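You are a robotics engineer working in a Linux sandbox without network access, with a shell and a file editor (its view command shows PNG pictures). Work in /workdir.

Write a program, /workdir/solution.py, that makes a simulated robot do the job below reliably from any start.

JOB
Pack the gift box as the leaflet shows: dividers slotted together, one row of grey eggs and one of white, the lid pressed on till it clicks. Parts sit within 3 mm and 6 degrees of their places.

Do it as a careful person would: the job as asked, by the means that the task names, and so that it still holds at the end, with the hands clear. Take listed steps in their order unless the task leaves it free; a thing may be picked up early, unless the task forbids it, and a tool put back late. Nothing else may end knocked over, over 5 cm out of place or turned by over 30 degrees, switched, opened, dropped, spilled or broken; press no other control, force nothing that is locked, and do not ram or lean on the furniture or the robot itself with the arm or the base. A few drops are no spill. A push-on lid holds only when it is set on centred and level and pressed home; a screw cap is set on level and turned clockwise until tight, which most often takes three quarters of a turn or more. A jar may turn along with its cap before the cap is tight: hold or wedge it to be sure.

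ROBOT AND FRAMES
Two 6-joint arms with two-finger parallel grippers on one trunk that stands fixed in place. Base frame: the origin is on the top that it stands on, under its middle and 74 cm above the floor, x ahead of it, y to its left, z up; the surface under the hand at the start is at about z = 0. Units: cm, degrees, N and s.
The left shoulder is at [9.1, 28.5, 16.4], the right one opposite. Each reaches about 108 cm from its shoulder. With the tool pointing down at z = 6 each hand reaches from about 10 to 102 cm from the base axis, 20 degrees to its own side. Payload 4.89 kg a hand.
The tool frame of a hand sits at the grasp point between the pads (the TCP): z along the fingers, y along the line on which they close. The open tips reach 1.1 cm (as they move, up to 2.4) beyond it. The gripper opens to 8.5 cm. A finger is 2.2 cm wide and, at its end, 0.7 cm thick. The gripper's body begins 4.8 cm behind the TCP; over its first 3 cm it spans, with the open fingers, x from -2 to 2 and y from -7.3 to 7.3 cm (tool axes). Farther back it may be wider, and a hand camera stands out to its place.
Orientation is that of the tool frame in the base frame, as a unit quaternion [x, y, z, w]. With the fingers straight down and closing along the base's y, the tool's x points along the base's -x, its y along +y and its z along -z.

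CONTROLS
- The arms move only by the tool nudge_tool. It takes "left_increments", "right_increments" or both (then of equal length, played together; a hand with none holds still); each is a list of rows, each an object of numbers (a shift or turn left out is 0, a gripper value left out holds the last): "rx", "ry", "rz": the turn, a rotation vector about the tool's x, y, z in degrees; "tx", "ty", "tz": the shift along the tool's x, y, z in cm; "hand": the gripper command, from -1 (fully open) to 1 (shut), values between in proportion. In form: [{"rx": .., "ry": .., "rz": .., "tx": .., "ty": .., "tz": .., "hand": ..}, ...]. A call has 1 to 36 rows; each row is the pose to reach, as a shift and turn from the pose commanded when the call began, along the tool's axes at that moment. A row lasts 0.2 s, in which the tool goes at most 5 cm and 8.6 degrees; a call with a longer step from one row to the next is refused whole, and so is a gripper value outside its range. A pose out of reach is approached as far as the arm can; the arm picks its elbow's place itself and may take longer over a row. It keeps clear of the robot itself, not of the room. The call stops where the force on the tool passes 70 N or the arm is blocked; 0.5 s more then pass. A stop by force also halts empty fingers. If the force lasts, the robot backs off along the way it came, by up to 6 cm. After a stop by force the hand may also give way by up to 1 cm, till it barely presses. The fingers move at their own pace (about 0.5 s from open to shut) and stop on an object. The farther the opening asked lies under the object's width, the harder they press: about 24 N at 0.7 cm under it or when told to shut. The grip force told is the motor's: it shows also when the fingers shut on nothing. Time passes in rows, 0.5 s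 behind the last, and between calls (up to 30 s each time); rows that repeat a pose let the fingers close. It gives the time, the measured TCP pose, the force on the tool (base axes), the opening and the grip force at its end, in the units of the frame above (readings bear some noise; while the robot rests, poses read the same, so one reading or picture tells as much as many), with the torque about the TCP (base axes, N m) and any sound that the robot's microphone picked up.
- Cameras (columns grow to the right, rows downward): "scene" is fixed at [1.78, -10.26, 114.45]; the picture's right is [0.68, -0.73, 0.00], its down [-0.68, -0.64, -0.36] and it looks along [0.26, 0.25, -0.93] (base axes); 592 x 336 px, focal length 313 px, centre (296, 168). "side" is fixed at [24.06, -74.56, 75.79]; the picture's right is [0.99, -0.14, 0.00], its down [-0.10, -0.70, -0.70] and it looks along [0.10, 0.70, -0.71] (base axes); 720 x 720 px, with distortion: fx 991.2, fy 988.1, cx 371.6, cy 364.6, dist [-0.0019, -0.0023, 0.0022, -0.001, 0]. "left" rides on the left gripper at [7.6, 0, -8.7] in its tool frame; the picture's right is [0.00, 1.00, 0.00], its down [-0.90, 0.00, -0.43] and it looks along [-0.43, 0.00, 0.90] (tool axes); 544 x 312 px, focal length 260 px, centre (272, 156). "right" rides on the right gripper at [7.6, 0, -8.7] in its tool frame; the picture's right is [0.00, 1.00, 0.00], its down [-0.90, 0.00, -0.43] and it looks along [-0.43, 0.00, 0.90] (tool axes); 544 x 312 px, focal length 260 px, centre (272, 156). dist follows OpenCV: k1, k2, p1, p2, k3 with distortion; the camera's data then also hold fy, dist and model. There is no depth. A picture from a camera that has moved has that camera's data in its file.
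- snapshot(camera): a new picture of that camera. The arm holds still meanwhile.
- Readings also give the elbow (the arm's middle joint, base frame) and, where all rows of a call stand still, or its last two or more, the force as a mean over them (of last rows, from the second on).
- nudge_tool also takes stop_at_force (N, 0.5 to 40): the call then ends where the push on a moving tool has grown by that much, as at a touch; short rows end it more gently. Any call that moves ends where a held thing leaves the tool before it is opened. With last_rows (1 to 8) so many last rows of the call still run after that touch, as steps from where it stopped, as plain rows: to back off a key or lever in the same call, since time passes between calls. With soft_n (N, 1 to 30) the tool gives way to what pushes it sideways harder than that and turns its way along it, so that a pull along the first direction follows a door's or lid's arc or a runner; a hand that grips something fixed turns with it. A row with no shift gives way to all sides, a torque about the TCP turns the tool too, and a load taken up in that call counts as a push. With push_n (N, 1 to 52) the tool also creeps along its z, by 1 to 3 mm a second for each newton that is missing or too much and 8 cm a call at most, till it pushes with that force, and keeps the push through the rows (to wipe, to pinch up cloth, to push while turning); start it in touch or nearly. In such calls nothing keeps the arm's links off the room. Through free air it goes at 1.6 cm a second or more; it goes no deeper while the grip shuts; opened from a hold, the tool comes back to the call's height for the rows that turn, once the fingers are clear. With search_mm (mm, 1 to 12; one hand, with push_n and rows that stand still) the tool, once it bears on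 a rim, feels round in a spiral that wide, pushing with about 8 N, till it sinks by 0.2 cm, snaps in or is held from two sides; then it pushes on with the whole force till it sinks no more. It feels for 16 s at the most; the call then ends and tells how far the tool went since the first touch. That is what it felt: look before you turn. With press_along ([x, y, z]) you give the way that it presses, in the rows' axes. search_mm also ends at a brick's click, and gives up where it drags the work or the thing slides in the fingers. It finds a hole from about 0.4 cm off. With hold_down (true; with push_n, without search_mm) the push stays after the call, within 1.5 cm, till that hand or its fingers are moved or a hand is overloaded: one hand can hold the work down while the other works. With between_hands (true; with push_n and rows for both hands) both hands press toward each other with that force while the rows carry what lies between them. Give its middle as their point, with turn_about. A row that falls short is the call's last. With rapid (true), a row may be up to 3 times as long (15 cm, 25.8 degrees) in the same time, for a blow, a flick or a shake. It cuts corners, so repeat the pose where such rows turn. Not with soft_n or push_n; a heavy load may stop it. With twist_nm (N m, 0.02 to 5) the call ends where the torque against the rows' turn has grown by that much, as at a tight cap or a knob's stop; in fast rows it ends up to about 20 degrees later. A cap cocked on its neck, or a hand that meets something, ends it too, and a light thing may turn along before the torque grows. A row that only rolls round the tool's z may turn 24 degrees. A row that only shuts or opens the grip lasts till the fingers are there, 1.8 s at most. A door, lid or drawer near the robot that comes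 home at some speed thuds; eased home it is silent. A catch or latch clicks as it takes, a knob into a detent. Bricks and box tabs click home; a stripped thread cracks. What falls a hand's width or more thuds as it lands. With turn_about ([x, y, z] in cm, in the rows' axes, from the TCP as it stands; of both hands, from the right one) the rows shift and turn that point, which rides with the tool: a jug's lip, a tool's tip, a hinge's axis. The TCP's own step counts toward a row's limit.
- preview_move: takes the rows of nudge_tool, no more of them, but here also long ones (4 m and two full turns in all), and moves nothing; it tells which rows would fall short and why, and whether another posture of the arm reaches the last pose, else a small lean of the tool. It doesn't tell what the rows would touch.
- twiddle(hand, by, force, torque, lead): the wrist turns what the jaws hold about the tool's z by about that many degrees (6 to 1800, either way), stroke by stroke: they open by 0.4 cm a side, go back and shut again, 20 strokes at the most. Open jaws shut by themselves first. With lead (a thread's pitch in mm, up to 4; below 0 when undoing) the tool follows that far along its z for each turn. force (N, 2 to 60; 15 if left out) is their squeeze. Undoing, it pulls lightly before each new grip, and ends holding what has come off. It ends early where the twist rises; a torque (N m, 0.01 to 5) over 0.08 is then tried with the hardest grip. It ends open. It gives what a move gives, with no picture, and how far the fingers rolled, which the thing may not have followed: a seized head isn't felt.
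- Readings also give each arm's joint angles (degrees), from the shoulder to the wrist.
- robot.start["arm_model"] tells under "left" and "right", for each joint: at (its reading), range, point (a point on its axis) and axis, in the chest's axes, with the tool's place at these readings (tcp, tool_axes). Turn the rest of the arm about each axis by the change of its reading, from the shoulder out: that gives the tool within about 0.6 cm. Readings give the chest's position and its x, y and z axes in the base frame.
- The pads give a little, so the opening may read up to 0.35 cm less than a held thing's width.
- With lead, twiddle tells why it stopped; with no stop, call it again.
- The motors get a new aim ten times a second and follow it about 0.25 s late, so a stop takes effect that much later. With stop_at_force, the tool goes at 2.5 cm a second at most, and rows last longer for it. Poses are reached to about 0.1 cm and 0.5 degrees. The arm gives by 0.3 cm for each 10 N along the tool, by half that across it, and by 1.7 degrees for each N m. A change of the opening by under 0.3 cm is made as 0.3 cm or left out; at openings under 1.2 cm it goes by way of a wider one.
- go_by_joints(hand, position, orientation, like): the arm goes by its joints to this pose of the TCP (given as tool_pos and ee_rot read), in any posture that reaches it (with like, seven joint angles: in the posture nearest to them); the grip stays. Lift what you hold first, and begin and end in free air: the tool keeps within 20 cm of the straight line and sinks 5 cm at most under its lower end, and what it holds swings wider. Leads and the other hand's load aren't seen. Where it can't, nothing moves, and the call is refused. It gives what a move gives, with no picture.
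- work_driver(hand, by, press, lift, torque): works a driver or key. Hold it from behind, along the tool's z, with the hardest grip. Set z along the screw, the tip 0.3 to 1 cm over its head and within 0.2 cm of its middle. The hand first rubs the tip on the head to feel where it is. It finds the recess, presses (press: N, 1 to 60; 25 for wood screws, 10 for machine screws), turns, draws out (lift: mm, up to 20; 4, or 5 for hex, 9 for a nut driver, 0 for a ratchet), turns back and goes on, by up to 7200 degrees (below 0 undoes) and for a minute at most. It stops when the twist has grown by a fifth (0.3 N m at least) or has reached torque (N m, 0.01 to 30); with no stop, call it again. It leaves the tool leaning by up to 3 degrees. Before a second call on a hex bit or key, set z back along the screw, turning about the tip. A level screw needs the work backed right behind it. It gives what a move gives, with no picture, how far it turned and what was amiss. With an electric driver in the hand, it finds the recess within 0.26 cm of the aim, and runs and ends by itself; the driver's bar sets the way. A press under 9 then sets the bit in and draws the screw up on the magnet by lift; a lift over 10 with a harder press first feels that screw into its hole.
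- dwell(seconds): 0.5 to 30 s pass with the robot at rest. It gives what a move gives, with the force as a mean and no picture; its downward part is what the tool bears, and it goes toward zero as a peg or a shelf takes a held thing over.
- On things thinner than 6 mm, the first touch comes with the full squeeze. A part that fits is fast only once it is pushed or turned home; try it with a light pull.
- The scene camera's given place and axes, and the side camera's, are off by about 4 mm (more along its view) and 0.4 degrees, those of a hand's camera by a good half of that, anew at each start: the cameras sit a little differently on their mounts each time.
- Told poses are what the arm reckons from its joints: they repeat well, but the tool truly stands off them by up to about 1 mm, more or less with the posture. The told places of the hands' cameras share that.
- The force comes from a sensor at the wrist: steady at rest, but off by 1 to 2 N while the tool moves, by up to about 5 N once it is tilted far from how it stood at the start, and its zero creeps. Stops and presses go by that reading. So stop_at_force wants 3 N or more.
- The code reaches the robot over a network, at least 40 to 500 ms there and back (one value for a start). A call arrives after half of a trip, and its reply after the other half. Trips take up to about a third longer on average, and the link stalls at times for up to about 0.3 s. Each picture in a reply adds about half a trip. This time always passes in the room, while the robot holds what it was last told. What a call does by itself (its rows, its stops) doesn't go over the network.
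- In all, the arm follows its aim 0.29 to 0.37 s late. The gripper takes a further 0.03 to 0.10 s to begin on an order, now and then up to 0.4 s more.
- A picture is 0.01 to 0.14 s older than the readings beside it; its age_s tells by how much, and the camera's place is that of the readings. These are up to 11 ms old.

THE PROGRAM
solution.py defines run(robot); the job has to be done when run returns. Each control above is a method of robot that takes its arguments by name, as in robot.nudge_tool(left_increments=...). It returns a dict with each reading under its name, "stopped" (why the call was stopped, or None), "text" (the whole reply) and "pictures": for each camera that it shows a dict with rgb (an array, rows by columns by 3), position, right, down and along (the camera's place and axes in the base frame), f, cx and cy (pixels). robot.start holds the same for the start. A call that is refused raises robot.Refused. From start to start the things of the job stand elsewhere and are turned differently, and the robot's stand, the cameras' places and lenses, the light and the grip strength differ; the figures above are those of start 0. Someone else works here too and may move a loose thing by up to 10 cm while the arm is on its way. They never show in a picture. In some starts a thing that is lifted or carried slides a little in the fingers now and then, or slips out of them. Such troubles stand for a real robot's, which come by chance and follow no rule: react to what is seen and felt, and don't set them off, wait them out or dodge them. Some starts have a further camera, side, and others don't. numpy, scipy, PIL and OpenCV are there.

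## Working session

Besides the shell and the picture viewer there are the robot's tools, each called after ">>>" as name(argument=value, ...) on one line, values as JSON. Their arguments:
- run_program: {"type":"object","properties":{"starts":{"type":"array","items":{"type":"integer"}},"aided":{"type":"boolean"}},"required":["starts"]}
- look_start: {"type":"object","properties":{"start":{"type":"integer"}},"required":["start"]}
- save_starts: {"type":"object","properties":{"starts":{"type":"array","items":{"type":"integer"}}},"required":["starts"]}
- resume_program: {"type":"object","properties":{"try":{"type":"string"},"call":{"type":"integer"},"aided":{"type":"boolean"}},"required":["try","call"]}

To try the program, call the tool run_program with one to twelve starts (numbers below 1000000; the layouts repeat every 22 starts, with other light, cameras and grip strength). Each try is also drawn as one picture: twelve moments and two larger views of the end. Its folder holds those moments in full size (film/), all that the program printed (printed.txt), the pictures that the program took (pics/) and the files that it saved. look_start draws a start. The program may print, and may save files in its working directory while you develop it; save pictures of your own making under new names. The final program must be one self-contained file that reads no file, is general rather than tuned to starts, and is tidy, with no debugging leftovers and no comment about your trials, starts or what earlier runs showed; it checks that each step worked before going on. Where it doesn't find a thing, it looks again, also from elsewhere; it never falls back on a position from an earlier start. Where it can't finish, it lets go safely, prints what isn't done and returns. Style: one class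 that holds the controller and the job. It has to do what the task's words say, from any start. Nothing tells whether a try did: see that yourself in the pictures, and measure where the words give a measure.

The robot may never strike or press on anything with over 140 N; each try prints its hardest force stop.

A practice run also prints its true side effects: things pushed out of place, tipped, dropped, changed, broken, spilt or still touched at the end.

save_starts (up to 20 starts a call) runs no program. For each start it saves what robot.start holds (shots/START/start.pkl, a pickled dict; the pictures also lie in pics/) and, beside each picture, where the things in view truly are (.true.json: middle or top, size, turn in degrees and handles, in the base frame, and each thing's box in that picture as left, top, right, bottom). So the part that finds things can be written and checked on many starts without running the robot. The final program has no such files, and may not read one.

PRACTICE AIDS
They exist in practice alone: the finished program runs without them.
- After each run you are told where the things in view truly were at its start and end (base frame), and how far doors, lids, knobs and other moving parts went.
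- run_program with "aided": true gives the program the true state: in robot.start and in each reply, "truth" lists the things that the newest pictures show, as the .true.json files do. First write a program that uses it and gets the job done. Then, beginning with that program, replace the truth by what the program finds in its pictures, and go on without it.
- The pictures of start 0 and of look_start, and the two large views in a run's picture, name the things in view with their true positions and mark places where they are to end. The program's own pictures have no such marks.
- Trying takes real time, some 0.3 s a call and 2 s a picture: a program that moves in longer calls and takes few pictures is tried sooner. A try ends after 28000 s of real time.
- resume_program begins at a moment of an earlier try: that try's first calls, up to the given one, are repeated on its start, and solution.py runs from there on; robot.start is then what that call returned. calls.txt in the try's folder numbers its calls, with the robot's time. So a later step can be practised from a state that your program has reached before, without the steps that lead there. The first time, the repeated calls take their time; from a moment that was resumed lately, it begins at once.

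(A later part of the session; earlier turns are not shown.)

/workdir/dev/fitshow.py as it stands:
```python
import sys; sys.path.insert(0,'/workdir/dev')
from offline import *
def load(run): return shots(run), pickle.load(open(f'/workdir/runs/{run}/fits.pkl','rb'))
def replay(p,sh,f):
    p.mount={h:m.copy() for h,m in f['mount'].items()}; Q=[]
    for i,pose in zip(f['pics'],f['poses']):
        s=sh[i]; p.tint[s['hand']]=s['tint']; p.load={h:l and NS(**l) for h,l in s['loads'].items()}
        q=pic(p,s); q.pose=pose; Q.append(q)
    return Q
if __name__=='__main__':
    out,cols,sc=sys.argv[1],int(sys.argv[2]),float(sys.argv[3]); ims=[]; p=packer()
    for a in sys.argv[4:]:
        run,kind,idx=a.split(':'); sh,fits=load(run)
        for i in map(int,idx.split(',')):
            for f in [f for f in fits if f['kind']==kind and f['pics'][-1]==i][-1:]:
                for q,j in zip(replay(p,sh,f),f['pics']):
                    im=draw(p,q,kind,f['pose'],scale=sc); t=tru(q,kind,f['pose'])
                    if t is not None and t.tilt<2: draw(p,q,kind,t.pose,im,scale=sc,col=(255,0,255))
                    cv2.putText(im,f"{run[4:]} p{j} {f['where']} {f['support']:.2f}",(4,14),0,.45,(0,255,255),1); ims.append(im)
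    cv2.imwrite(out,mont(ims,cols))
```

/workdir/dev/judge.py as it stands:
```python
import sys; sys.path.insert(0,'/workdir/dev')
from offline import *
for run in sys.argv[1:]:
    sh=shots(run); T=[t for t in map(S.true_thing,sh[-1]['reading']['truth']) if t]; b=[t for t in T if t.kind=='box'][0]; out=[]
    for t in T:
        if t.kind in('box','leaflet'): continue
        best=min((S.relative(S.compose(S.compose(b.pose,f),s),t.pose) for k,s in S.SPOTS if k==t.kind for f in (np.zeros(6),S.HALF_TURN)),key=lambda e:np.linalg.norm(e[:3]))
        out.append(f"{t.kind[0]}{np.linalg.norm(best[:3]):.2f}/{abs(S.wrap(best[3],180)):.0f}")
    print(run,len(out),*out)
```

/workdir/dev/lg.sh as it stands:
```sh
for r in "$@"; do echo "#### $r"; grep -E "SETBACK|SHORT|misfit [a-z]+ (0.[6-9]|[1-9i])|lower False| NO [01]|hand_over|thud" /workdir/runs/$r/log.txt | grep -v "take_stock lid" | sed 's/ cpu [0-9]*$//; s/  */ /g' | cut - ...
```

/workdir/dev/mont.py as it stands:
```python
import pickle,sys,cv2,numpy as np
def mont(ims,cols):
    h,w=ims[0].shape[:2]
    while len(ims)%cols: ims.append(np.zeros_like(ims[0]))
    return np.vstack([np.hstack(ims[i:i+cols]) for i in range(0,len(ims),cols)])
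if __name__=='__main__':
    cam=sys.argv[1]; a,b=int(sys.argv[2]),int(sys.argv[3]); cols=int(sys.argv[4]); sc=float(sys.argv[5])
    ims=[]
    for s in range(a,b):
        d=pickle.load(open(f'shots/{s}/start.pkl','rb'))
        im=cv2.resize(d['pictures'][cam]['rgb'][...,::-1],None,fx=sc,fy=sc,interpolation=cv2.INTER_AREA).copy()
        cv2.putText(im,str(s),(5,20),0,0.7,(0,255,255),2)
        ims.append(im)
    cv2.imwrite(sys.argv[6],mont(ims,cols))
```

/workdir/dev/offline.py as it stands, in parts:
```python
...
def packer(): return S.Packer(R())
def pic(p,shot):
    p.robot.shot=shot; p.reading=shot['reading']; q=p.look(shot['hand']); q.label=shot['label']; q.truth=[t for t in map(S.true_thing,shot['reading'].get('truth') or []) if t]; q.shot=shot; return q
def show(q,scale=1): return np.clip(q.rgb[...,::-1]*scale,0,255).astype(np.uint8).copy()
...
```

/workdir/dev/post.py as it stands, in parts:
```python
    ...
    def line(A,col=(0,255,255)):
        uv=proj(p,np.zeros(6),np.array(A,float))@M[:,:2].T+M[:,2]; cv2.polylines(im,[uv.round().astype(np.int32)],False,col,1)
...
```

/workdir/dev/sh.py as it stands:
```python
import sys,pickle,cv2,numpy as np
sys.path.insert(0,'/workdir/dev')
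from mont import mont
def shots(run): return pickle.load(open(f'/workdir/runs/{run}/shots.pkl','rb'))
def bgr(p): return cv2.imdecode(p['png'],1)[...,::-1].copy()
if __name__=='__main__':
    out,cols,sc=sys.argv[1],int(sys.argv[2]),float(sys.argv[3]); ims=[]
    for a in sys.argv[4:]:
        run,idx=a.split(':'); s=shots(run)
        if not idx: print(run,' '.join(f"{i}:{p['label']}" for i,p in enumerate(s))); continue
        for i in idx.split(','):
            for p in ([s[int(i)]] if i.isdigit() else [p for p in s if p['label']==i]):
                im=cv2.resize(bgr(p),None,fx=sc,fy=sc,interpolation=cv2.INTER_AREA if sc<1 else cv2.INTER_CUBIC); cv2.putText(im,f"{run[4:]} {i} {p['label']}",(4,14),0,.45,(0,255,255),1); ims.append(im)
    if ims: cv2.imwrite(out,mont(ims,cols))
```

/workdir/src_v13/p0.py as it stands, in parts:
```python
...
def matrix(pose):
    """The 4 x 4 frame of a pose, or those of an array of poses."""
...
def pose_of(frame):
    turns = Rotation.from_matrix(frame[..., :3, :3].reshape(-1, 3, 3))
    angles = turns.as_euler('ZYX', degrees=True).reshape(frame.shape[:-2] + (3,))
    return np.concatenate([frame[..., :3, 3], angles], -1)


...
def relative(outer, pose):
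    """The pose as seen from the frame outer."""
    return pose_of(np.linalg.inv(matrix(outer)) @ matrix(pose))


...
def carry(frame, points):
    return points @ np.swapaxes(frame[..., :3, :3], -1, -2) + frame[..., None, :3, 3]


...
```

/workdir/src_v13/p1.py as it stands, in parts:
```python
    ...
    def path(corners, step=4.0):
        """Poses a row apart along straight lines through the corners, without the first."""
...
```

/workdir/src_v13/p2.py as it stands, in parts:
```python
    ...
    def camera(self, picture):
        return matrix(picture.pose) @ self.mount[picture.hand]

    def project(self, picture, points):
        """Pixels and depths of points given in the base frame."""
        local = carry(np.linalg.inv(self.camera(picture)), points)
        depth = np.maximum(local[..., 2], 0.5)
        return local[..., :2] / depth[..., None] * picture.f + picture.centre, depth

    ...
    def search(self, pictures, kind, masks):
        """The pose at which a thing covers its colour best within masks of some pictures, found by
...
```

>>> run_program(starts=[14,10,12], aided=true)

```text
start 14: the program ran to its end; ended at 930 s after 370 calls; force stops 0; side effects: none; picture: runs/015_start14/film.png
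truly, at the start (base frame, cm): gift box middle [34.7, 2.3, 1.7], turned 102.0 degrees; long divider middle [47.5, -20.4, 2.4], turned -76.0 degrees; short divider middle [39.3, -22.4, 2.4], turned -76.0 degrees; short divider middle [43.4, -21.4, 2.4], turned -76.0 degrees; grey duck egg middle [43.2, 27.8, 2.3], turned -112.0 degrees; grey duck egg middle [15.3, 6.5, 2.3], turned 175.0 degrees; grey duck egg middle [45.5, 40.5, 2.3], turned 51.0 degrees; white duck egg middle [13.0, 29.6, 2.3], turned 96.0 degrees; white duck egg middle [20.5, 16.0, 2.3], turned 95.0 degrees; white duck egg middle [41.8, 50.2, 2.3], turned -48.0 degrees; clear lid middle [17.1, -17.0, 3.1], turned -104.0 degrees; divider stand middle [43.4, -21.4, 1.0], turned -76.0 degrees; leaflet middle [62.1, 7.9, 13.3], turned -88.0 degrees; egg flat middle [32.2, 32.0, 0.6], turned -90.0 degrees
truly, at the end (base frame, cm): gift box middle [34.6, 2.2, 1.7], turned 102.0 degrees; long divider middle [34.6, 2.3, 1.8], turned -78.0 degrees; short divider middle [40.6, -22.1, 1.2], turned -81.0 degrees; short divider middle [33.9, 5.3, 1.8], turned 12.0 degrees; grey duck egg middle [43.2, 27.8, 2.3], turned -112.0 degrees; grey duck egg middle [15.3, 6.5, 2.3], turned 175.0 degrees; grey duck egg middle [45.5, 40.5, 2.3], turned 51.0 degrees; white duck egg middle [13.0, 29.6, 2.3], turned 96.0 degrees; white duck egg middle [20.5, 16.0, 2.3], turned 95.0 degrees; white duck egg middle [41.8, 50.2, 2.3], turned -48.0 degrees; clear lid middle [17.1, -17.0, 3.1], turned -104.0 degrees; divider stand middle [42.7, -21.9, 1.0], turned -81.0 degrees; leaflet middle [62.1, 7.9, 13.3], turned -88.0 degrees
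Setback: the short divider slipped out of the right hand.
Setback: something is in the way beside the short divider.
Setback: the short divider is no longer where it was seen.
Setback: something is in the way beside the short divider.
Setback: something is in the way beside the short divider.
Setback: something is in the way beside the short divider.
Setback: something is in the way beside the short divider.
Setback: something is in the way beside the short divider.
Setback: something is in the way beside the short divider.
Setback: something is in the way beside the short divider.
Setback: something is in the way beside the short divider.
Setback: the left hand did not get hold of the short divider.
Not done: short divider, grey egg, grey egg, grey egg, white egg, white egg, white egg, lid

start 10: the program ran to its end; ended at 1335 s after 524 calls; force stops 0; side effects: none; picture: runs/015_start10/film.png
truly, at the start (base frame, cm): gift box middle [19.0, 1.6, 1.7], turned 3.0 degrees; long divider middle [52.2, -18.2, 2.4], turned -103.0 degrees; short divider middle [44.0, -16.3, 2.4], turned -103.0 degrees; short divider middle [48.1, -17.3, 2.4], turned -103.0 degrees; grey duck egg middle [12.8, 21.9, 2.3], turned -121.0 degrees; grey duck egg middle [20.5, 32.2, 2.3], turned 111.0 degrees; grey duck egg middle [42.9, 4.8, 2.3], turned -68.0 degrees; white duck egg middle [45.5, 47.6, 2.3], turned 107.0 degrees; white duck egg middle [34.9, 15.8, 2.3], turned -137.0 degrees; white duck egg middle [44.4, 26.4, 2.3], turned 118.0 degrees; clear lid middle [16.7, -19.6, 3.1], turned -1.0 degrees; leaflet middle [62.3, 14.7, 13.3], turned -92.0 degrees; divider stand middle [48.1, -17.3, 1.0], turned -103.0 degrees; egg flat middle [32.2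, 37.0, 0.6], turned -90.0 degrees
truly, at the end (base frame, cm): gift box middle [19.2, 1.7, 1.7], turned 3.0 degrees; long divider middle [19.2, 1.7, 1.8], turned 3.0 degrees; short divider middle [16.1, 1.5, 1.8], turned -88.0 degrees; short divider middle [22.3, 1.8, 1.8], turned -87.0 degrees; grey duck egg middle [19.1, 4.4, 2.7], turned -178.0 degrees; grey duck egg middle [25.2, 4.7, 2.7], turned -177.0 degrees; grey duck egg middle [12.7, 4.1, 2.7], turned -177.0 degrees; white duck egg middle [19.4, -0.9, 2.7], turned -178.0 degrees; white duck egg middle [25.6, -0.6, 2.7], turned -178.0 degrees; white duck egg middle [13.1, -1.2, 2.7], turned 0.0 degrees; clear lid middle [19.2, 1.7, 5.1], turned 3.0 degrees; divider stand middle [48.0, -17.3, 1.0], turned -103.0 degrees

start 12: the program ran to its end; ended at 1110 s after 487 calls; force stops 0; side effects: none; picture: runs/015_start12/film.png
truly, at the start (base frame, cm): gift box middle [29.3, 10.9, 1.7], turned 152.0 degrees; long divider middle [48.0, -15.7, 2.4], turned -88.0 degrees; short divider middle [39.6, -16.0, 2.4], turned -88.0 degrees; short divider middle [43.8, -15.9, 2.4], turned -88.0 degrees; grey duck egg middle [44.6, 42.7, 2.3], turned -90.0 degrees; grey duck egg middle [47.1, 23.7, 2.3], turned 86.0 degrees; grey duck egg middle [21.5, 32.9, 2.3], turned 130.0 degrees; white duck egg middle [29.5, 54.3, 2.3], turned 160.0 degrees; white duck egg middle [47.5, 35.6, 2.3], turned 6.0 degrees; white duck egg middle [48.7, 2.1, 2.3], turned 172.0 degrees; clear lid middle [20.3, -17.8, 3.1], turned -135.0 degrees; egg flat middle [32.2, 37.0, 0.6], turned -90.0 degrees; leaflet middle [64.4, 12.6, 13.3], turned -90.0 degrees; divider stand middle [43.8, -15.9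, 1.0], turned -88.0 degrees
truly, at the end (base frame, cm): gift box middle [29.3, 10.8, 1.7], turned 152.0 degrees; long divider middle [29.3, 10.8, 1.8], turned -28.0 degrees; short divider middle [32.0, 9.4, 1.8], turned -118.0 degrees; short divider middle [26.5, 12.3, 1.8], turned -118.0 degrees; grey duck egg middle [30.6, 13.2, 2.7], turned 155.0 degrees; grey duck egg middle [24.9, 16.0, 2.7], turned 149.0 degrees; grey duck egg middle [36.1, 10.4, 2.7], turned 155.0 degrees; white duck egg middle [28.2, 8.4, 2.7], turned 152.0 degrees; white duck egg middle [33.7, 5.6, 2.7], turned -29.0 degrees; white duck egg middle [22.6, 11.5, 2.7], turned 151.0 degrees; clear lid middle [29.3, 10.8, 5.1], turned -28.0 degrees; divider stand middle [43.8, -15.9, 1.0], turned -88.0 degrees; egg flat middle [32.2, 37.0, 0.6], turned -90.0 degrees; leaflet middle [64.4, 12.6, 13.3], turned -90.0 degrees
```

```bash
cd /workdir; sed -n '/SETBACK/,$p' runs/015_start14/log.txt | sed 's/  */ /g' | grep -vE "box n|^ (grey|white|lid)|take_stock( lid| $)" | cut -c1-150 | head -64; python3 - <<'E'
import sys; sys.path.insert(0,'dev')
from offline import *
sh=shots('015_start14')
for i,s in enumerate(sh):
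    if i>36 and i<52: print(i,s['label'],[(t['centre'],t['yaw'],t['tilt'],t['foot_top_z']) for t in s['reading']['truth'] if 'stand' in t['name'] or ('short' in t['name'] and t['centre'][1]<-5)])
E
```

```text
 312.9 c129 p41 SETBACK in ['fill', 'lift'] the short divider slipped out of the right hand
 333.8 c137 p44 study/take_stock short n3 OK 0.72 [40.7 -22.0 1.6 -77.5 -0.6 -111.0] err [0.04 -0.05 -0.05 -0.48] tilt 114
 short [40.7 -22.0 1.6 -77.5 -0.6 -111.0] err [0.04 -0.05 -0.05 -0.48] tilt 114 cpu 2
 349.9 c144 p47 study/take_stock short n3 OK 0.79 [40.6 -22.0 1.6 -77.6 -1.5 69.6] err [-0.04 -0.05 -0.06 -0.59] tilt 114
 short [40.6 -22.0 1.6 -77.6 -1.5 -110.4] err [-0.04 -0.05 -0.06 -0.59] tilt 114 cpu 2
 349.9 c144 p47 choose short right grip [-3.4 -2.1 0.0 0.0 0.0 90.0] play 2.0 cost -0.3 direct False cpu 0
 359.3 c147 p48 fill/approach short n1 OK 0.64 [40.6 -22.0 1.7 -77.0 -1.6 -110.6] err [-0.03 -0.08 -0.05 0.02] tilt 114
 363.2 c149 p49 fill/grasp short n1 OK 0.55 [40.6 -22.0 1.7 -77.1 -1.5 -110.8] err [-0.03 -0.05 -0.04 -0.10] tilt 114
 367.4 c151 p49 stop ['grasp'] right {'stop_at_force': 4} [41.10 -18.34 4.89 -77.25 -1.55 -20.75] 
 367.4 c151 p49 SETBACK in ['fill', 'grasp'] something is in the way beside the short divider
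 382.0 c158 p52 study/take_stock short n3 OK 0.80 [40.6 -22.1 1.7 102.8 -0.4 110.8] err [-0.04 0.08 -0.02 -0.17] tilt 114
 short [40.6 -22.1 1.7 102.8 -0.4 110.8] err [-0.04 0.08 -0.02 -0.17] tilt 114 cpu 2
 405.0 c165 p55 study/take_stock short n3 OK 0.70 [40.7 -22.1 1.7 102.4 0.0 111.0] err [-0.05 0.03 -0.01 -0.57] tilt 114
 short [40.6 -22.1 1.3 102.6 0.0 90.0] err [-0.07 0.13 -0.36 -0.40] tilt 114 cpu 2
 405.0 c165 p55 choose short right grip [-3.4 2.1 0.0 0.0 0.0 -90.0] play 2.0 cost -0.3 direct False cpu 0
 411.4 c168 p56 fill/approach short n1 NO 0.42 [40.6 -22.1 1.3 102.6 0.0 90.0] err [-0.05 0.07 -0.36 -0.42] tilt 114
 411.4 c168 p56 SETBACK in ['fill', 'approach'] the short divider is no longer where it was seen
 432.9 c176 p59 study/take_stock short n3 OK 0.76 [40.7 -22.0 1.6 102.6 1.0 -69.9] err [-0.04 0.06 -0.08 -0.44] tilt 114
 short [40.7 -22.0 1.6 102.6 1.0 110.1] err [-0.04 0.06 -0.08 -0.44] tilt 114 cpu 2
 455.9 c183 p62 study/take_stock short n3 OK 0.73 [40.7 -22.0 1.6 102.4 0.3 -70.5] err [-0.03 0.04 -0.08 -0.56] tilt 114
 short [40.7 -22.0 1.6 102.4 0.3 109.5] err [-0.03 0.04 -0.08 -0.56] tilt 114 cpu 2
 455.9 c183 p62 choose short right grip [-3.4 2.1 0.0 0.0 0.0 -90.0] play 2.0 cost -0.3 direct False cpu 1
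 463.6 c186 p63 fill/approach short n1 OK 0.64 [40.7 -22.0 1.6 102.3 0.3 109.7] err [-0.02 0.04 -0.07 -0.70] tilt 114
 467.5 c188 p64 fill/grasp short n1 OK 0.73 [40.7 -22.0 1.7 102.4 0.5 109.7] err [-0.00 0.02 -0.03 -0.59] tilt 114
 471.8 c190 p64 stop ['grasp'] right {'stop_at_force': 4} [42.54 -25.01 4.84 102.41 0.34 19.52] 
 471.8 c190 p64 SETBACK in ['fill', 'grasp'] something is in the way beside the short divider
 494.0 c198 p67 study/take_stock short n3 OK 0.76 [40.6 -22.0 1.6 -77.4 -0.5 -109.7] err [0.02 -0.06 -0.14 -0.43] tilt 114
 short [40.6 -22.0 1.6 -77.4 -0.5 -109.7] err [0.02 -0.06 -0.14 -0.43] tilt 114 cpu 2
 510.0 c205 p70 study/take_stock short n3 OK 0.82 [40.7 -22.0 1.6 102.4 1.1 111.5] err [0.00 0.03 -0.06 -0.64] tilt 114
 short [40.7 -22.0 1.6 102.4 1.1 111.5] err [0.00 0.03 -0.06 -0.64] tilt 114 cpu 2
 510.0 c205 p70 choose short right grip [3.4 2.1 0.0 0.0 0.0 -90.0] play 2.0 cost -0.3 direct False cpu 1
 517.2 c208 p71 fill/approach short n1 OK 0.82 [40.7 -22.0 1.6 102.9 1.1 111.6] err [0.01 0.03 -0.06 -0.11] tilt 114
 521.2 c210 p72 fill/grasp short n1 OK 0.70 [40.7 -22.0 1.7 102.8 1.0 111.8] err [0.03 0.01 -0.03 -0.16] tilt 114
 525.3 c212 p72 stop ['grasp'] right {'stop_at_force': 4} [41.21 -18.37 4.91 102.69 1.11 21.85] 
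 525.3 c212 p72 SETBACK in ['fill', 'grasp'] something is in the way beside the short divider
 547.8 c220 p75 study/take_stock short n3 OK 0.82 [40.4 -22.1 1.8 -76.6 0.7 64.7] err [-0.13 -0.04 0.09 -0.64] tilt 112
 short [40.4 -22.1 1.8 -76.6 0.7 -115.3] err [-0.13 -0.04 0.09 -0.64] tilt 112 cpu 2
 564.0 c227 p78 study/take_stock short n3 OK 0.85 [40.5 -22.2 1.8 -76.6 -0.8 -115.1] err [-0.05 -0.04 0.06 -0.57] tilt 112
 short [40.5 -22.2 1.8 -76.6 -0.8 -115.1] err [-0.05 -0.04 0.06 -0.57] tilt 112 cpu 2
 564.0 c227 p78 choose short right grip [3.4 -2.1 0.0 0.0 0.0 90.0] play 2.0 cost -0.3 direct False cpu 0
 573.1 c230 p79 fill/approach short n1 OK 0.75 [40.5 -22.2 1.7 -76.0 -0.7 -115.2] err [-0.04 -0.02 0.04 -0.01] tilt 112
 577.1 c232 p80 fill/grasp short n1 OK 0.62 [40.5 -22.2 1.7 -76.0 -0.8 -115.2] err [-0.03 0.00 0.03 0.01] tilt 112
 581.4 c234 p80 stop ['grasp'] right {'stop_at_force': 4} [42.78 -25.09 4.99 -76.02 -0.72 -25.11] 
 581.4 c234 p80 SETBACK in ['fill', 'grasp'] something is in the way beside the short divider
 596.8 c241 p83 study/take_stock short n3 OK 0.85 [40.1 -22.3 1.7 -76.5 -0.4 -113.2] err [-0.02 0.03 -0.05 -0.49] tilt 112
 short [40.1 -22.3 1.7 -76.5 -0.4 -113.2] err [-0.02 0.03 -0.05 -0.49] tilt 112 cpu 2
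 614.8 c248 p86 study/take_stock short n3 OK 0.88 [40.2 -22.2 1.5 103.6 -0.2 113.8] err [0.06 -0.12 -0.23 -0.36] tilt 112
 short [40.2 -22.2 1.5 103.6 -0.2 113.8] err [0.06 -0.12 -0.23 -0.36] tilt 112 cpu 2
 614.8 c248 p86 choose short left grip [-3.4 2.1 0.0 0.0 0.0 -90.0] play 2.0 cost 0.9 direct False cpu 1
 630.0 c252 p87 fill/approach short n1 OK 0.70 [40.0 -22.3 1.5 104.2 -0.2 113.7] err [0.06 0.04 -0.20 0.23] tilt 112
 634.0 c254 p88 fill/grasp short n1 OK 0.73 [40.1 -22.2 1.5 103.8 -0.1 113.5] err [0.05 -0.01 -0.16 -0.16] tilt 112
 638.1 c256 p88 stop ['grasp'] left {'stop_at_force': 4} [42.30 -25.19 4.90 103.86 0.07 23.11] 
 638.1 c256 p88 SETBACK in ['fill', 'grasp'] something is in the way beside the short divider
 662.2 c265 p91 study/take_stock short n3 OK 0.68 [40.1 -22.3 1.5 -75.8 0.6 67.0] err [0.03 0.02 -0.19 1.20] tilt 112
 short [40.1 -22.3 1.5 -75.8 0.6 -113.0] err [0.03 0.02 -0.19 1.20] tilt 112 cpu 2
 681.2 c272 p94 study/take_stock short n3 OK 0.79 [40.1 -22.3 1.5 103.5 0.6 112.7] err [-0.00 -0.02 -0.19 0.50] tilt 112
 short [40.1 -22.3 1.5 103.5 0.6 112.7] err [-0.00 -0.02 -0.19 0.50] tilt 112 cpu 2
 681.2 c272 p94 choose short left grip [3.4 2.1 0.0 0.0 0.0 -90.0] play 2.0 cost -0.3 direct False cpu 0
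 689.0 c275 p95 fill/approach short n1 OK 0.81 [40.0 -22.3 1.5 103.9 0.5 112.7] err [0.01 0.09 -0.16 0.95] tilt 112
 692.9 c277 p96 fill/grasp short n1 OK 0.70 [40.0 -22.3 1.6 103.9 0.4 112.6] err [0.02 0.08 -0.12 0.86] tilt 112
 697.3 c279 p96 stop ['grasp'] left {'stop_at_force': 4} [40.60 -18.60 4.90 103.97 0.25 22.79] 
 697.3 c279 p96 SETBACK in ['fill', 'grasp'] something is in the way beside the short divider
 721.5 c288 p99 study/take_stock short n3 OK 0.70 [40.0 -22.4 1.6 -75.6 1.7 68.0] err [0.02 0.03 0.01 0.44] tilt 112
 short [40.0 -22.4 1.6 -75.6 1.7 -112.0] err [0.02 0.03 0.01 0.44] tilt 112 cpu 2
37 fill/study [([39.3, -22.4, 2.4], -76.0, 0, [1.0, 3.8]), ([43.4, -21.4, 1.0], -76.0, 0, [0.0, 1.9])]
38 fill/study [([39.3, -22.4, 2.4], -76.0, 0, [1.0, 3.8]), ([43.4, -21.4, 1.0], -76.0, 0, [0.0, 1.9])]
39 fill/study [([39.3, -22.4, 2.4], -76.0, 0, [1.0, 3.8]), ([43.4, -21.4, 1.0], -76.0, 0, [0.0, 1.9])]
40 fill/approach [([39.3, -22.4, 2.4], -76.0, 0, [1.0, 3.8]), ([43.4, -21.4, 1.0], -76.0, 0, [0.0, 1.9])]
41 fill/grasp [([39.3, -22.4, 2.4], -76.0, 0, [1.0, 3.8]), ([43.4, -21.4, 1.0], -76.0, 0, [0.0, 1.9])]
42 fill/study [([40.7, -22.0, 1.7], -77.0, 114, [1.0, 2.5]), ([43.4, -21.4, 1.0], -76.0, 0, [0.0, 1.9])]
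43 fill/study [([40.7, -22.0, 1.7], -77.0, 114, [1.0, 2.5]), ([43.4, -21.4, 1.0], -76.0, 0, [0.0, 1.9])]
44 fill/study [([40.7, -22.0, 1.7], -77.0, 114, [1.0, 2.5]), ([43.4, -21.4, 1.0], -76.0, 0, [0.0, 1.9])]
45 fill/study [([40.7, -22.0, 1.7], -77.0, 114, [1.0, 2.5]), ([43.4, -21.4, 1.0], -76.0, 0, [0.0, 1.9])]
46 fill/study [([40.7, -22.0, 1.7], -77.0, 114, [1.0, 2.5]), ([43.4, -21.4, 1.0], -76.0, 0, [0.0, 1.9])]
47 fill/study [([40.7, -22.0, 1.7], -77.0, 114, [1.0, 2.5]), ([43.4, -21.4, 1.0], -76.0, 0, [0.0, 1.9])]
48 fill/approach [([40.7, -22.0, 1.7], -77.0, 114, [1.0, 2.5]), ([43.4, -21.4, 1.0], -76.0, 0, [0.0, 1.9])]
49 fill/grasp [([40.7, -22.0, 1.7], -77.0, 114, [1.0, 2.5]), ([43.4, -21.4, 1.0], -76.0, 0, [0.0, 1.9])]
50 fill/study [([40.7, -22.0, 1.7], -77.0, 114, [1.0, 2.5]), ([43.4, -21.4, 1.0], -76.0, 0, [0.0, 1.9])]
51 fill/study [([40.7, -22.0, 1.7], -77.0, 114, [1.0, 2.5]), ([43.4, -21.4, 1.0], -76.0, 0, [0.0, 1.9])]
```

```bash
cd /workdir; python3 - <<'E'
import sys; sys.path.insert(0,'dev')
from offline import *
sh=shots('015_start14'); p=packer(); ims=[]
for i in (37,38,39,45,46,47,48,49):
    q=pic(p,sh[i]); u=p.project(q,np.array([[42.5,-21.5,1.5]]))[0][0].astype(int)
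    im=cv2.copyMakeBorder(show(q,1.2),200,200,200,200,cv2.BORDER_CONSTANT); r=100 if i<48 else 150
    im=cv2.resize(im[u[1]+200-r:u[1]+200+r,u[0]+200-r:u[0]+200+r],(400,400),interpolation=cv2.INTER_CUBIC); cv2.putText(im,f"p{i}",(4,14),0,.45,(0,255,255),1); ims.append(im)
cv2.imwrite('/tmp/st.png',mont(ims,4))
print([t for t in sh[45]['reading']['truth'] if 'stand' in t['name']])
E
grep -h -o "divider stand middle[^;]*" -r runs/*/printed.txt 2>/dev/null | head -2; grep -n "stand" src/stub.py dev/*.py | head
```

```text
[{'name': 'divider stand', 'centre': [43.4, -21.4, 1.0], 'size': [8.0, 12.0, 1.9], 'yaw': -76.0, 'tilt': 0, 'foot_top_z': [0.0, 1.9]}]
```

View /tmp/st.png

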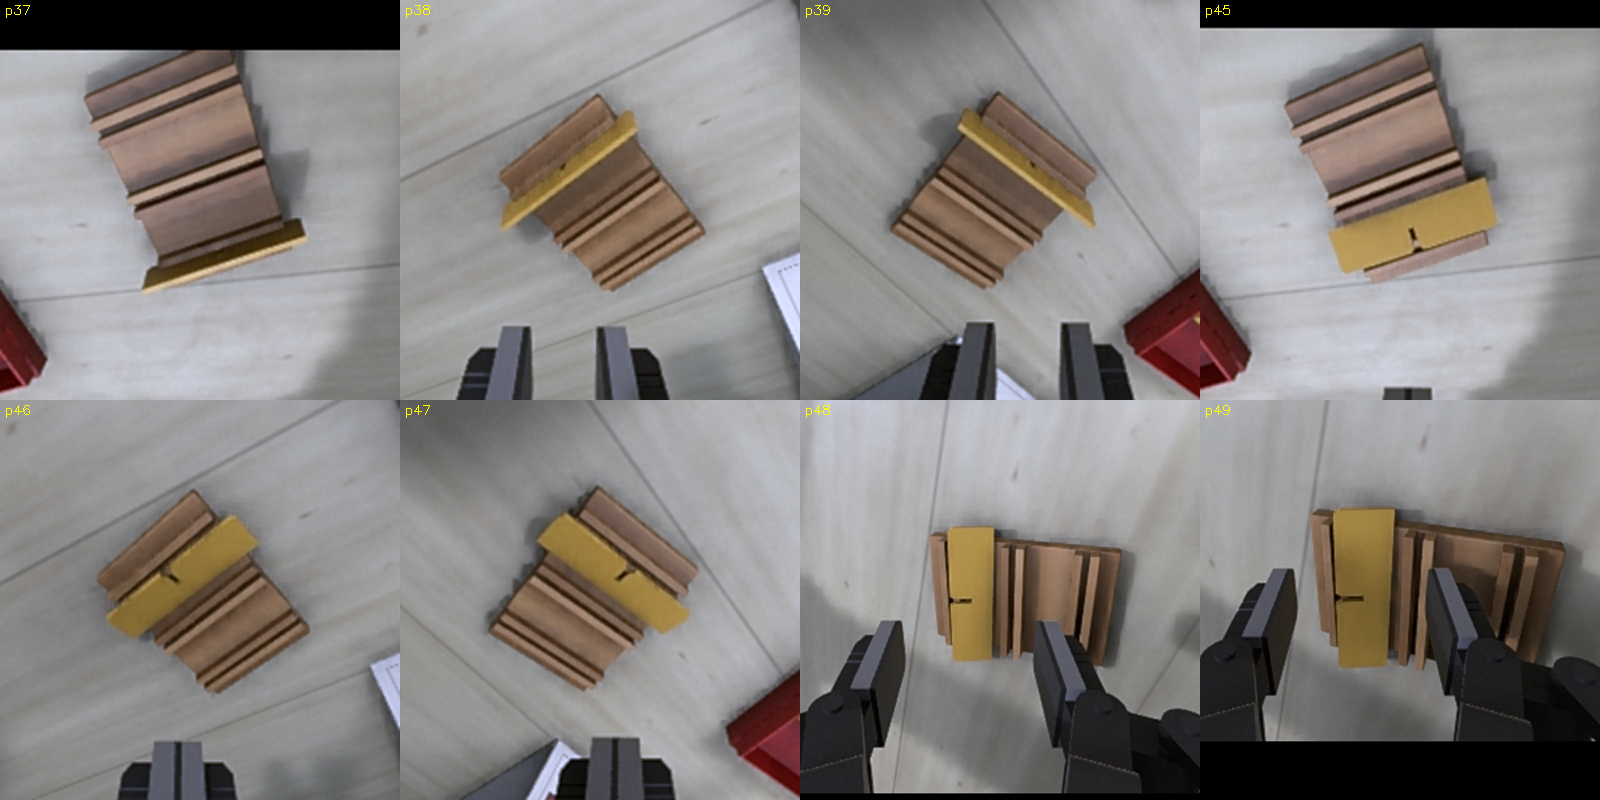

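```bash
cd /workdir; python3 - <<'E'
import glob,re
for f in sorted(glob.glob('runs/0*/log.txt')):
    L=open(f).read().split('\n')
    for i,l in enumerate(L):
        if 'slipped' in l:
            k=re.search(r'the (\w+)',l.split(']')[1]).group(1)
            nx=[x for x in L[i+1:i+25] if x.startswith('        '+k)]
            print(f[5:-8],re.sub(' +',' ',l)[:95],'->',[re.sub(' +',' ',re.sub(r'err \[.*\]','',x)) for x in nx[:3]])
E
for r in 015_start10 015_start12; do grep -E "find_slope (grey|white)" runs/$r/log.txt | sed 's/  */ /g' | awk '{printf "%s %s %s p%s r%s %s/%s | ", substr($5,1,1),$6,$8,$13,$14,$(NF-2),$NF} END{print ""}'; done; sh dev/lg.sh 015_start10 015_start12;  python3 dev/judge.py 015_start10 015_start12; grep -E "tilt (1[0-9][0-9]|[2-9][0-9])" runs/015_start10/log.txt | sed 's/  */ /g'| cut -c1-140
```

```text
013_start7  128.4 c52 p19 SETBACK in ['fill', 'lift'] the long divider slipped out of the right hand -> [' long [38.7 -23.5 1.7 102.8 -0.2 -114.5] tilt 115']
013_start9  415.4 c187 p59 SETBACK in ['fill', 'align'] the grey egg slipped out of the right hand -> [' grey [5.2 16.0 2.4 84.8 0.0 0.0] tilt 0', ' grey [46.5 1.5 2.4 -18.7 0.0 0.0] tilt 0']
014_start14  135.4 c54 p19 SETBACK in ['fill', 'lift'] the long divider slipped out of the right hand -> [' long [47.4 -20.2 2.5 103.2 0.0 0.0] tilt 0']
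015_start14  312.9 c129 p41 SETBACK in ['fill', 'lift'] the short divider slipped out of the right hand -> [' short [40.7 -22.0 1.6 -77.5 -0.6 -111.0] tilt 114 cpu 2', ' short [40.6 -22.0 1.6 -77.6 -1.5 -110.4] tilt 114 cpu 2']
g n2 0.98 p1.9 r0.0] 0.73]/0 | g n2 0.79 p-0.7 r-0.3] -1.83]/0 | g n2 0.71 p-0.2 r-0.2] -1.29]/0 | g n2 0.97 p32.8 r7.0] 2.36]/115 | g n2 0.62 p-5.2 r4.3] -1.24]/120 | g n2 0.66 p-3.6 r3.4] -1.09]/120 | g n2 0.90 p-2.9 r-8.5] -2.10]/0 | g n2 0.71 p-2.4 r0.0] 0.57]/0 | w n2 0.92 p3.0 r0.3] 0.92]/0 | w n2 0.77 p-5.5 r-6.7] -1.26]/0 | w n2 0.97 p1.4 r0.0] 0.95]/0 | w n2 0.67 p-4.4 r-0.7] -2.24]/0 | w n2 0.91 p2.2 r-3.8] 0.68]/0 | w n2 0.79 p-0.1 r-0.3] 1.12]/0 | g n2 0.78 p-3.9 r-4.4] 3.16]/0 | g n2 0.75 p-2.8 r-0.6] -0.09]/120 | g n2 0.77 p-3.0 r-5.8] 2.06]/0 | w n2 0.79 p1.7 r-0.1] 2.12]/0 | w n2 0.77 p-4.4 r0.8] 2.62]/0 | w n2 0.75 p3.6 r-0.4] -2.90]/0 | 
g n2 0.98 p2.9 r-0.0] 0.62]/0 | g n2 0.77 p2.2 r-0.5] 1.08]/0 | g n2 0.91 p1.7 r0.4] 1.05]/0 | g n2 0.67 p-5.3 r-1.0] -0.35]/0 | g n2 0.96 p-1.9 r-0.0] 1.99]/0 | g n2 0.70 p-0.2 r-3.2] -0.95]/0 | w n2 0.99 p0.3 r-0.1] 0.39]/0 | w n2 0.74 p-3.5 r-0.0] -2.09]/0 | w n2 0.99 p-0.8 r-0.0] 0.27]/0 | w n2 0.80 p3.7 r-0.0] -0.83]/0 | w n2 0.84 p-2.2 r-3.6] -2.58]/0 | w n2 0.78 p-2.9 r-7.3] 0.91]/0 | g n2 0.74 p-3.4 r-6.8] -0.25]/0 | g n2 0.73 p-5.9 r0.2] -2.52]/0 | g n2 0.79 p-4.2 r-10.5] -1.56]/0 | g n2 0.74 p3.8 r0.5] 5.75]/0 | w n2 0.83 p-1.6 r6.8] 0.42]/0 | w n2 0.80 p1.7 r9.6] 1.81]/0 | w n2 0.81 p-2.6 r-6.0] -0.23]/0 | 
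#### 015_start10
 497.0 c192 p61 misfit grey 1.17 [0.34 0.09 0.28 -176.87 0.00 0.00] true [0.29 0.10 0.05 3.00]
 652.4 c255 p79 misfit grey 0.76 [0.23 0.01 0.27 0.44 0.00 0.00] true [0.19 0.05 0.05 -0.00]
#### 015_start12
 417.6 c186 p62 misfit grey 0.63 [-0.05 0.10 0.26 176.22 0.00 0.00] true [-0.07 0.13 0.05 -5.00]
 585.0 c259 p84 misfit grey 0.61 [0.12 0.02 0.31 3.64 0.00 0.00] true [0.07 0.02 0.05 3.00]
 842.1 c374 p121 misfit grey 0.82 [-0.04 0.13 0.26 -4.94 0.00 0.00] true [-0.07 0.13 0.05 -5.00]
015_start10 10 l0.00/0 s0.04/1 s0.07/0 g0.10/1 g0.14/0 g0.17/0 w0.08/1 w0.05/1 w0.07/3 l0.00/0
015_start12 10 l0.00/0 s0.09/0 s0.05/0 g0.12/3 g0.13/3 g0.23/3 w0.16/0 w0.13/1 w0.11/1 l0.00/0
 grey [20.4 32.2 2.4 -73.7 0.0 0.0] err [-0.01 -0.08 0.17 -4.69] tilt 115
 grey [20.4 32.2 2.4 -73.7 0.0 0.0] err [-0.01 -0.08 0.17 -4.69] tilt 115
 grey [20.4 32.2 2.4 -73.7 0.0 0.0] err [-0.01 -0.08 0.17 -4.69] tilt 115
 grey [20.4 32.2 2.4 -73.7 0.0 0.0] err [-0.01 -0.08 0.17 -4.69] tilt 115
 579.5 c225 p70 fill/find_slope grey n2 OK 0.97 [20.6 32.1 2.3 -66.6 32.8 7.0] err [0.12 0.04 0.07 2.36] tilt 115
 593.1 c229 p71 fill/approach grey n1 OK 0.98 [20.5 32.1 2.2 -72.5 32.8 0.0] err [0.08 -0.04 -0.07 -3.55] tilt 115
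 597.3 c231 p72 fill/grasp grey n1 OK 1.00 [20.5 32.1 2.2 -69.6 32.8 0.0] err [0.13 0.00 -0.00 -0.63] tilt 115
 602.2 c234 p73 fill/grasp grey n1 OK 0.96 [20.6 32.1 2.3 -68.9 32.8 -0.0] err [0.11 0.02 0.05 0.15] tilt 115
 611.5 c238 p74 align/measure grey n1 OK 0.82 [25.2 4.7 10.8 3.9 0.1 -0.0] err [-0.04 -0.05 0.08 1.93] tilt 119
 615.4 c240 p75 align/measure grey n1 OK 0.85 [25.4 4.7 6.3 2.7 0.1 -0.0] err [-0.04 -0.00 -0.00 0.73] tilt 119
 635.7 c249 p77 misfit/find_slope grey n2 OK 0.62 [25.5 4.6 2.8 1.8 -5.2 4.3] err [-0.03 -0.12 0.07 -1.24] tilt 120
 652.4 c255 p79 fill/misfit grey n2 OK 0.96 [25.5 4.6 2.9 3.8 0.0 0.0] err [-0.01 -0.11 0.22 0.84] tilt 120
 660.4 c258 p80 fill/approach grey n1 OK 1.00 [25.4 4.6 2.9 5.2 0.0 0.0] err [-0.09 -0.09 0.23 2.18] tilt 120
 664.5 c260 p81 fill/grasp grey n1 OK 0.98 [25.5 4.6 2.8 5.0 0.0 0.0] err [-0.05 -0.07 0.12 1.98] tilt 120
 669.7 c263 p82 fill/grasp grey n1 OK 0.90 [25.5 4.7 2.7 3.8 0.0 0.0] err [-0.02 -0.04 0.03 0.77] tilt 120
 692.7 c274 p84 misfit/find_slope grey n2 OK 0.66 [25.2 4.5 2.8 1.9 -3.6 3.4] err [0.02 -0.10 0.07 -1.09] tilt 120
 709.4 c280 p86 fill/misfit grey n2 OK 0.95 [25.3 4.6 3.1 2.2 0.0 0.0] err [0.07 -0.04 0.36 -0.75] tilt 120
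1112.0 c440 p137 misfit/find_slope grey n2 OK 0.75 [25.3 4.8 2.7 2.9 -2.8 -0.6] err [0.07 0.05 -0.03 -0.09] tilt 120
1128.7 c446 p139 fill/misfit grey n2 OK 0.99 [25.3 4.7 2.8 3.8 0.0 0.0] err [0.09 0.02 0.14 0.82] tilt 120
```

```bash
cd /workdir; python3 - <<'E'
import sys; sys.path.insert(0,'dev')
from fitshow import *
sh,fits=load('015_start14'); p=packer(); p.mount=fits[-1]['mount']; ims=[]
st=np.array([43.4,-21.4,0,-76,0,0]); 
for i,z in ((49,1.9),(49,1.0),(41,1.9)):
    q=pic(p,sh[i]); k=40
    x,y=np.meshgrid(np.arange(-6,6,1/k),np.arange(-8,8,1/k)); pts=S.carry(S.matrix(st),np.dstack([x,y,x*0+z]))
    im=cv2.remap(show(q,1.3),p.project(q,pts)[0].astype(np.float32),None,cv2.INTER_CUBIC)
    for v in range(-8,8): cv2.line(im,(0,(v+8)*k),(25,(v+8)*k),(0,255,255),1); cv2.line(im,(230,(v+8)*k),(240,(v+8)*k),(0,255,255),1); cv2.putText(im,str(v),(28,(v+8)*k+4),0,.4,(0,255,255),1)
    for v in range(-6,6): cv2.line(im,((v+6)*k,0),((v+6)*k,15),(0,255,255),1)
    ims.append(im); print(S.relative(st,S.pose_of(p.camera(q)))[:3])
cv2.imwrite('/tmp/st.png',mont(ims,3))
E
```

```text
[-11.06   2.63  15.45]
[-11.06   2.63  15.45]
[ 5.01 -4.2  17.92]
```

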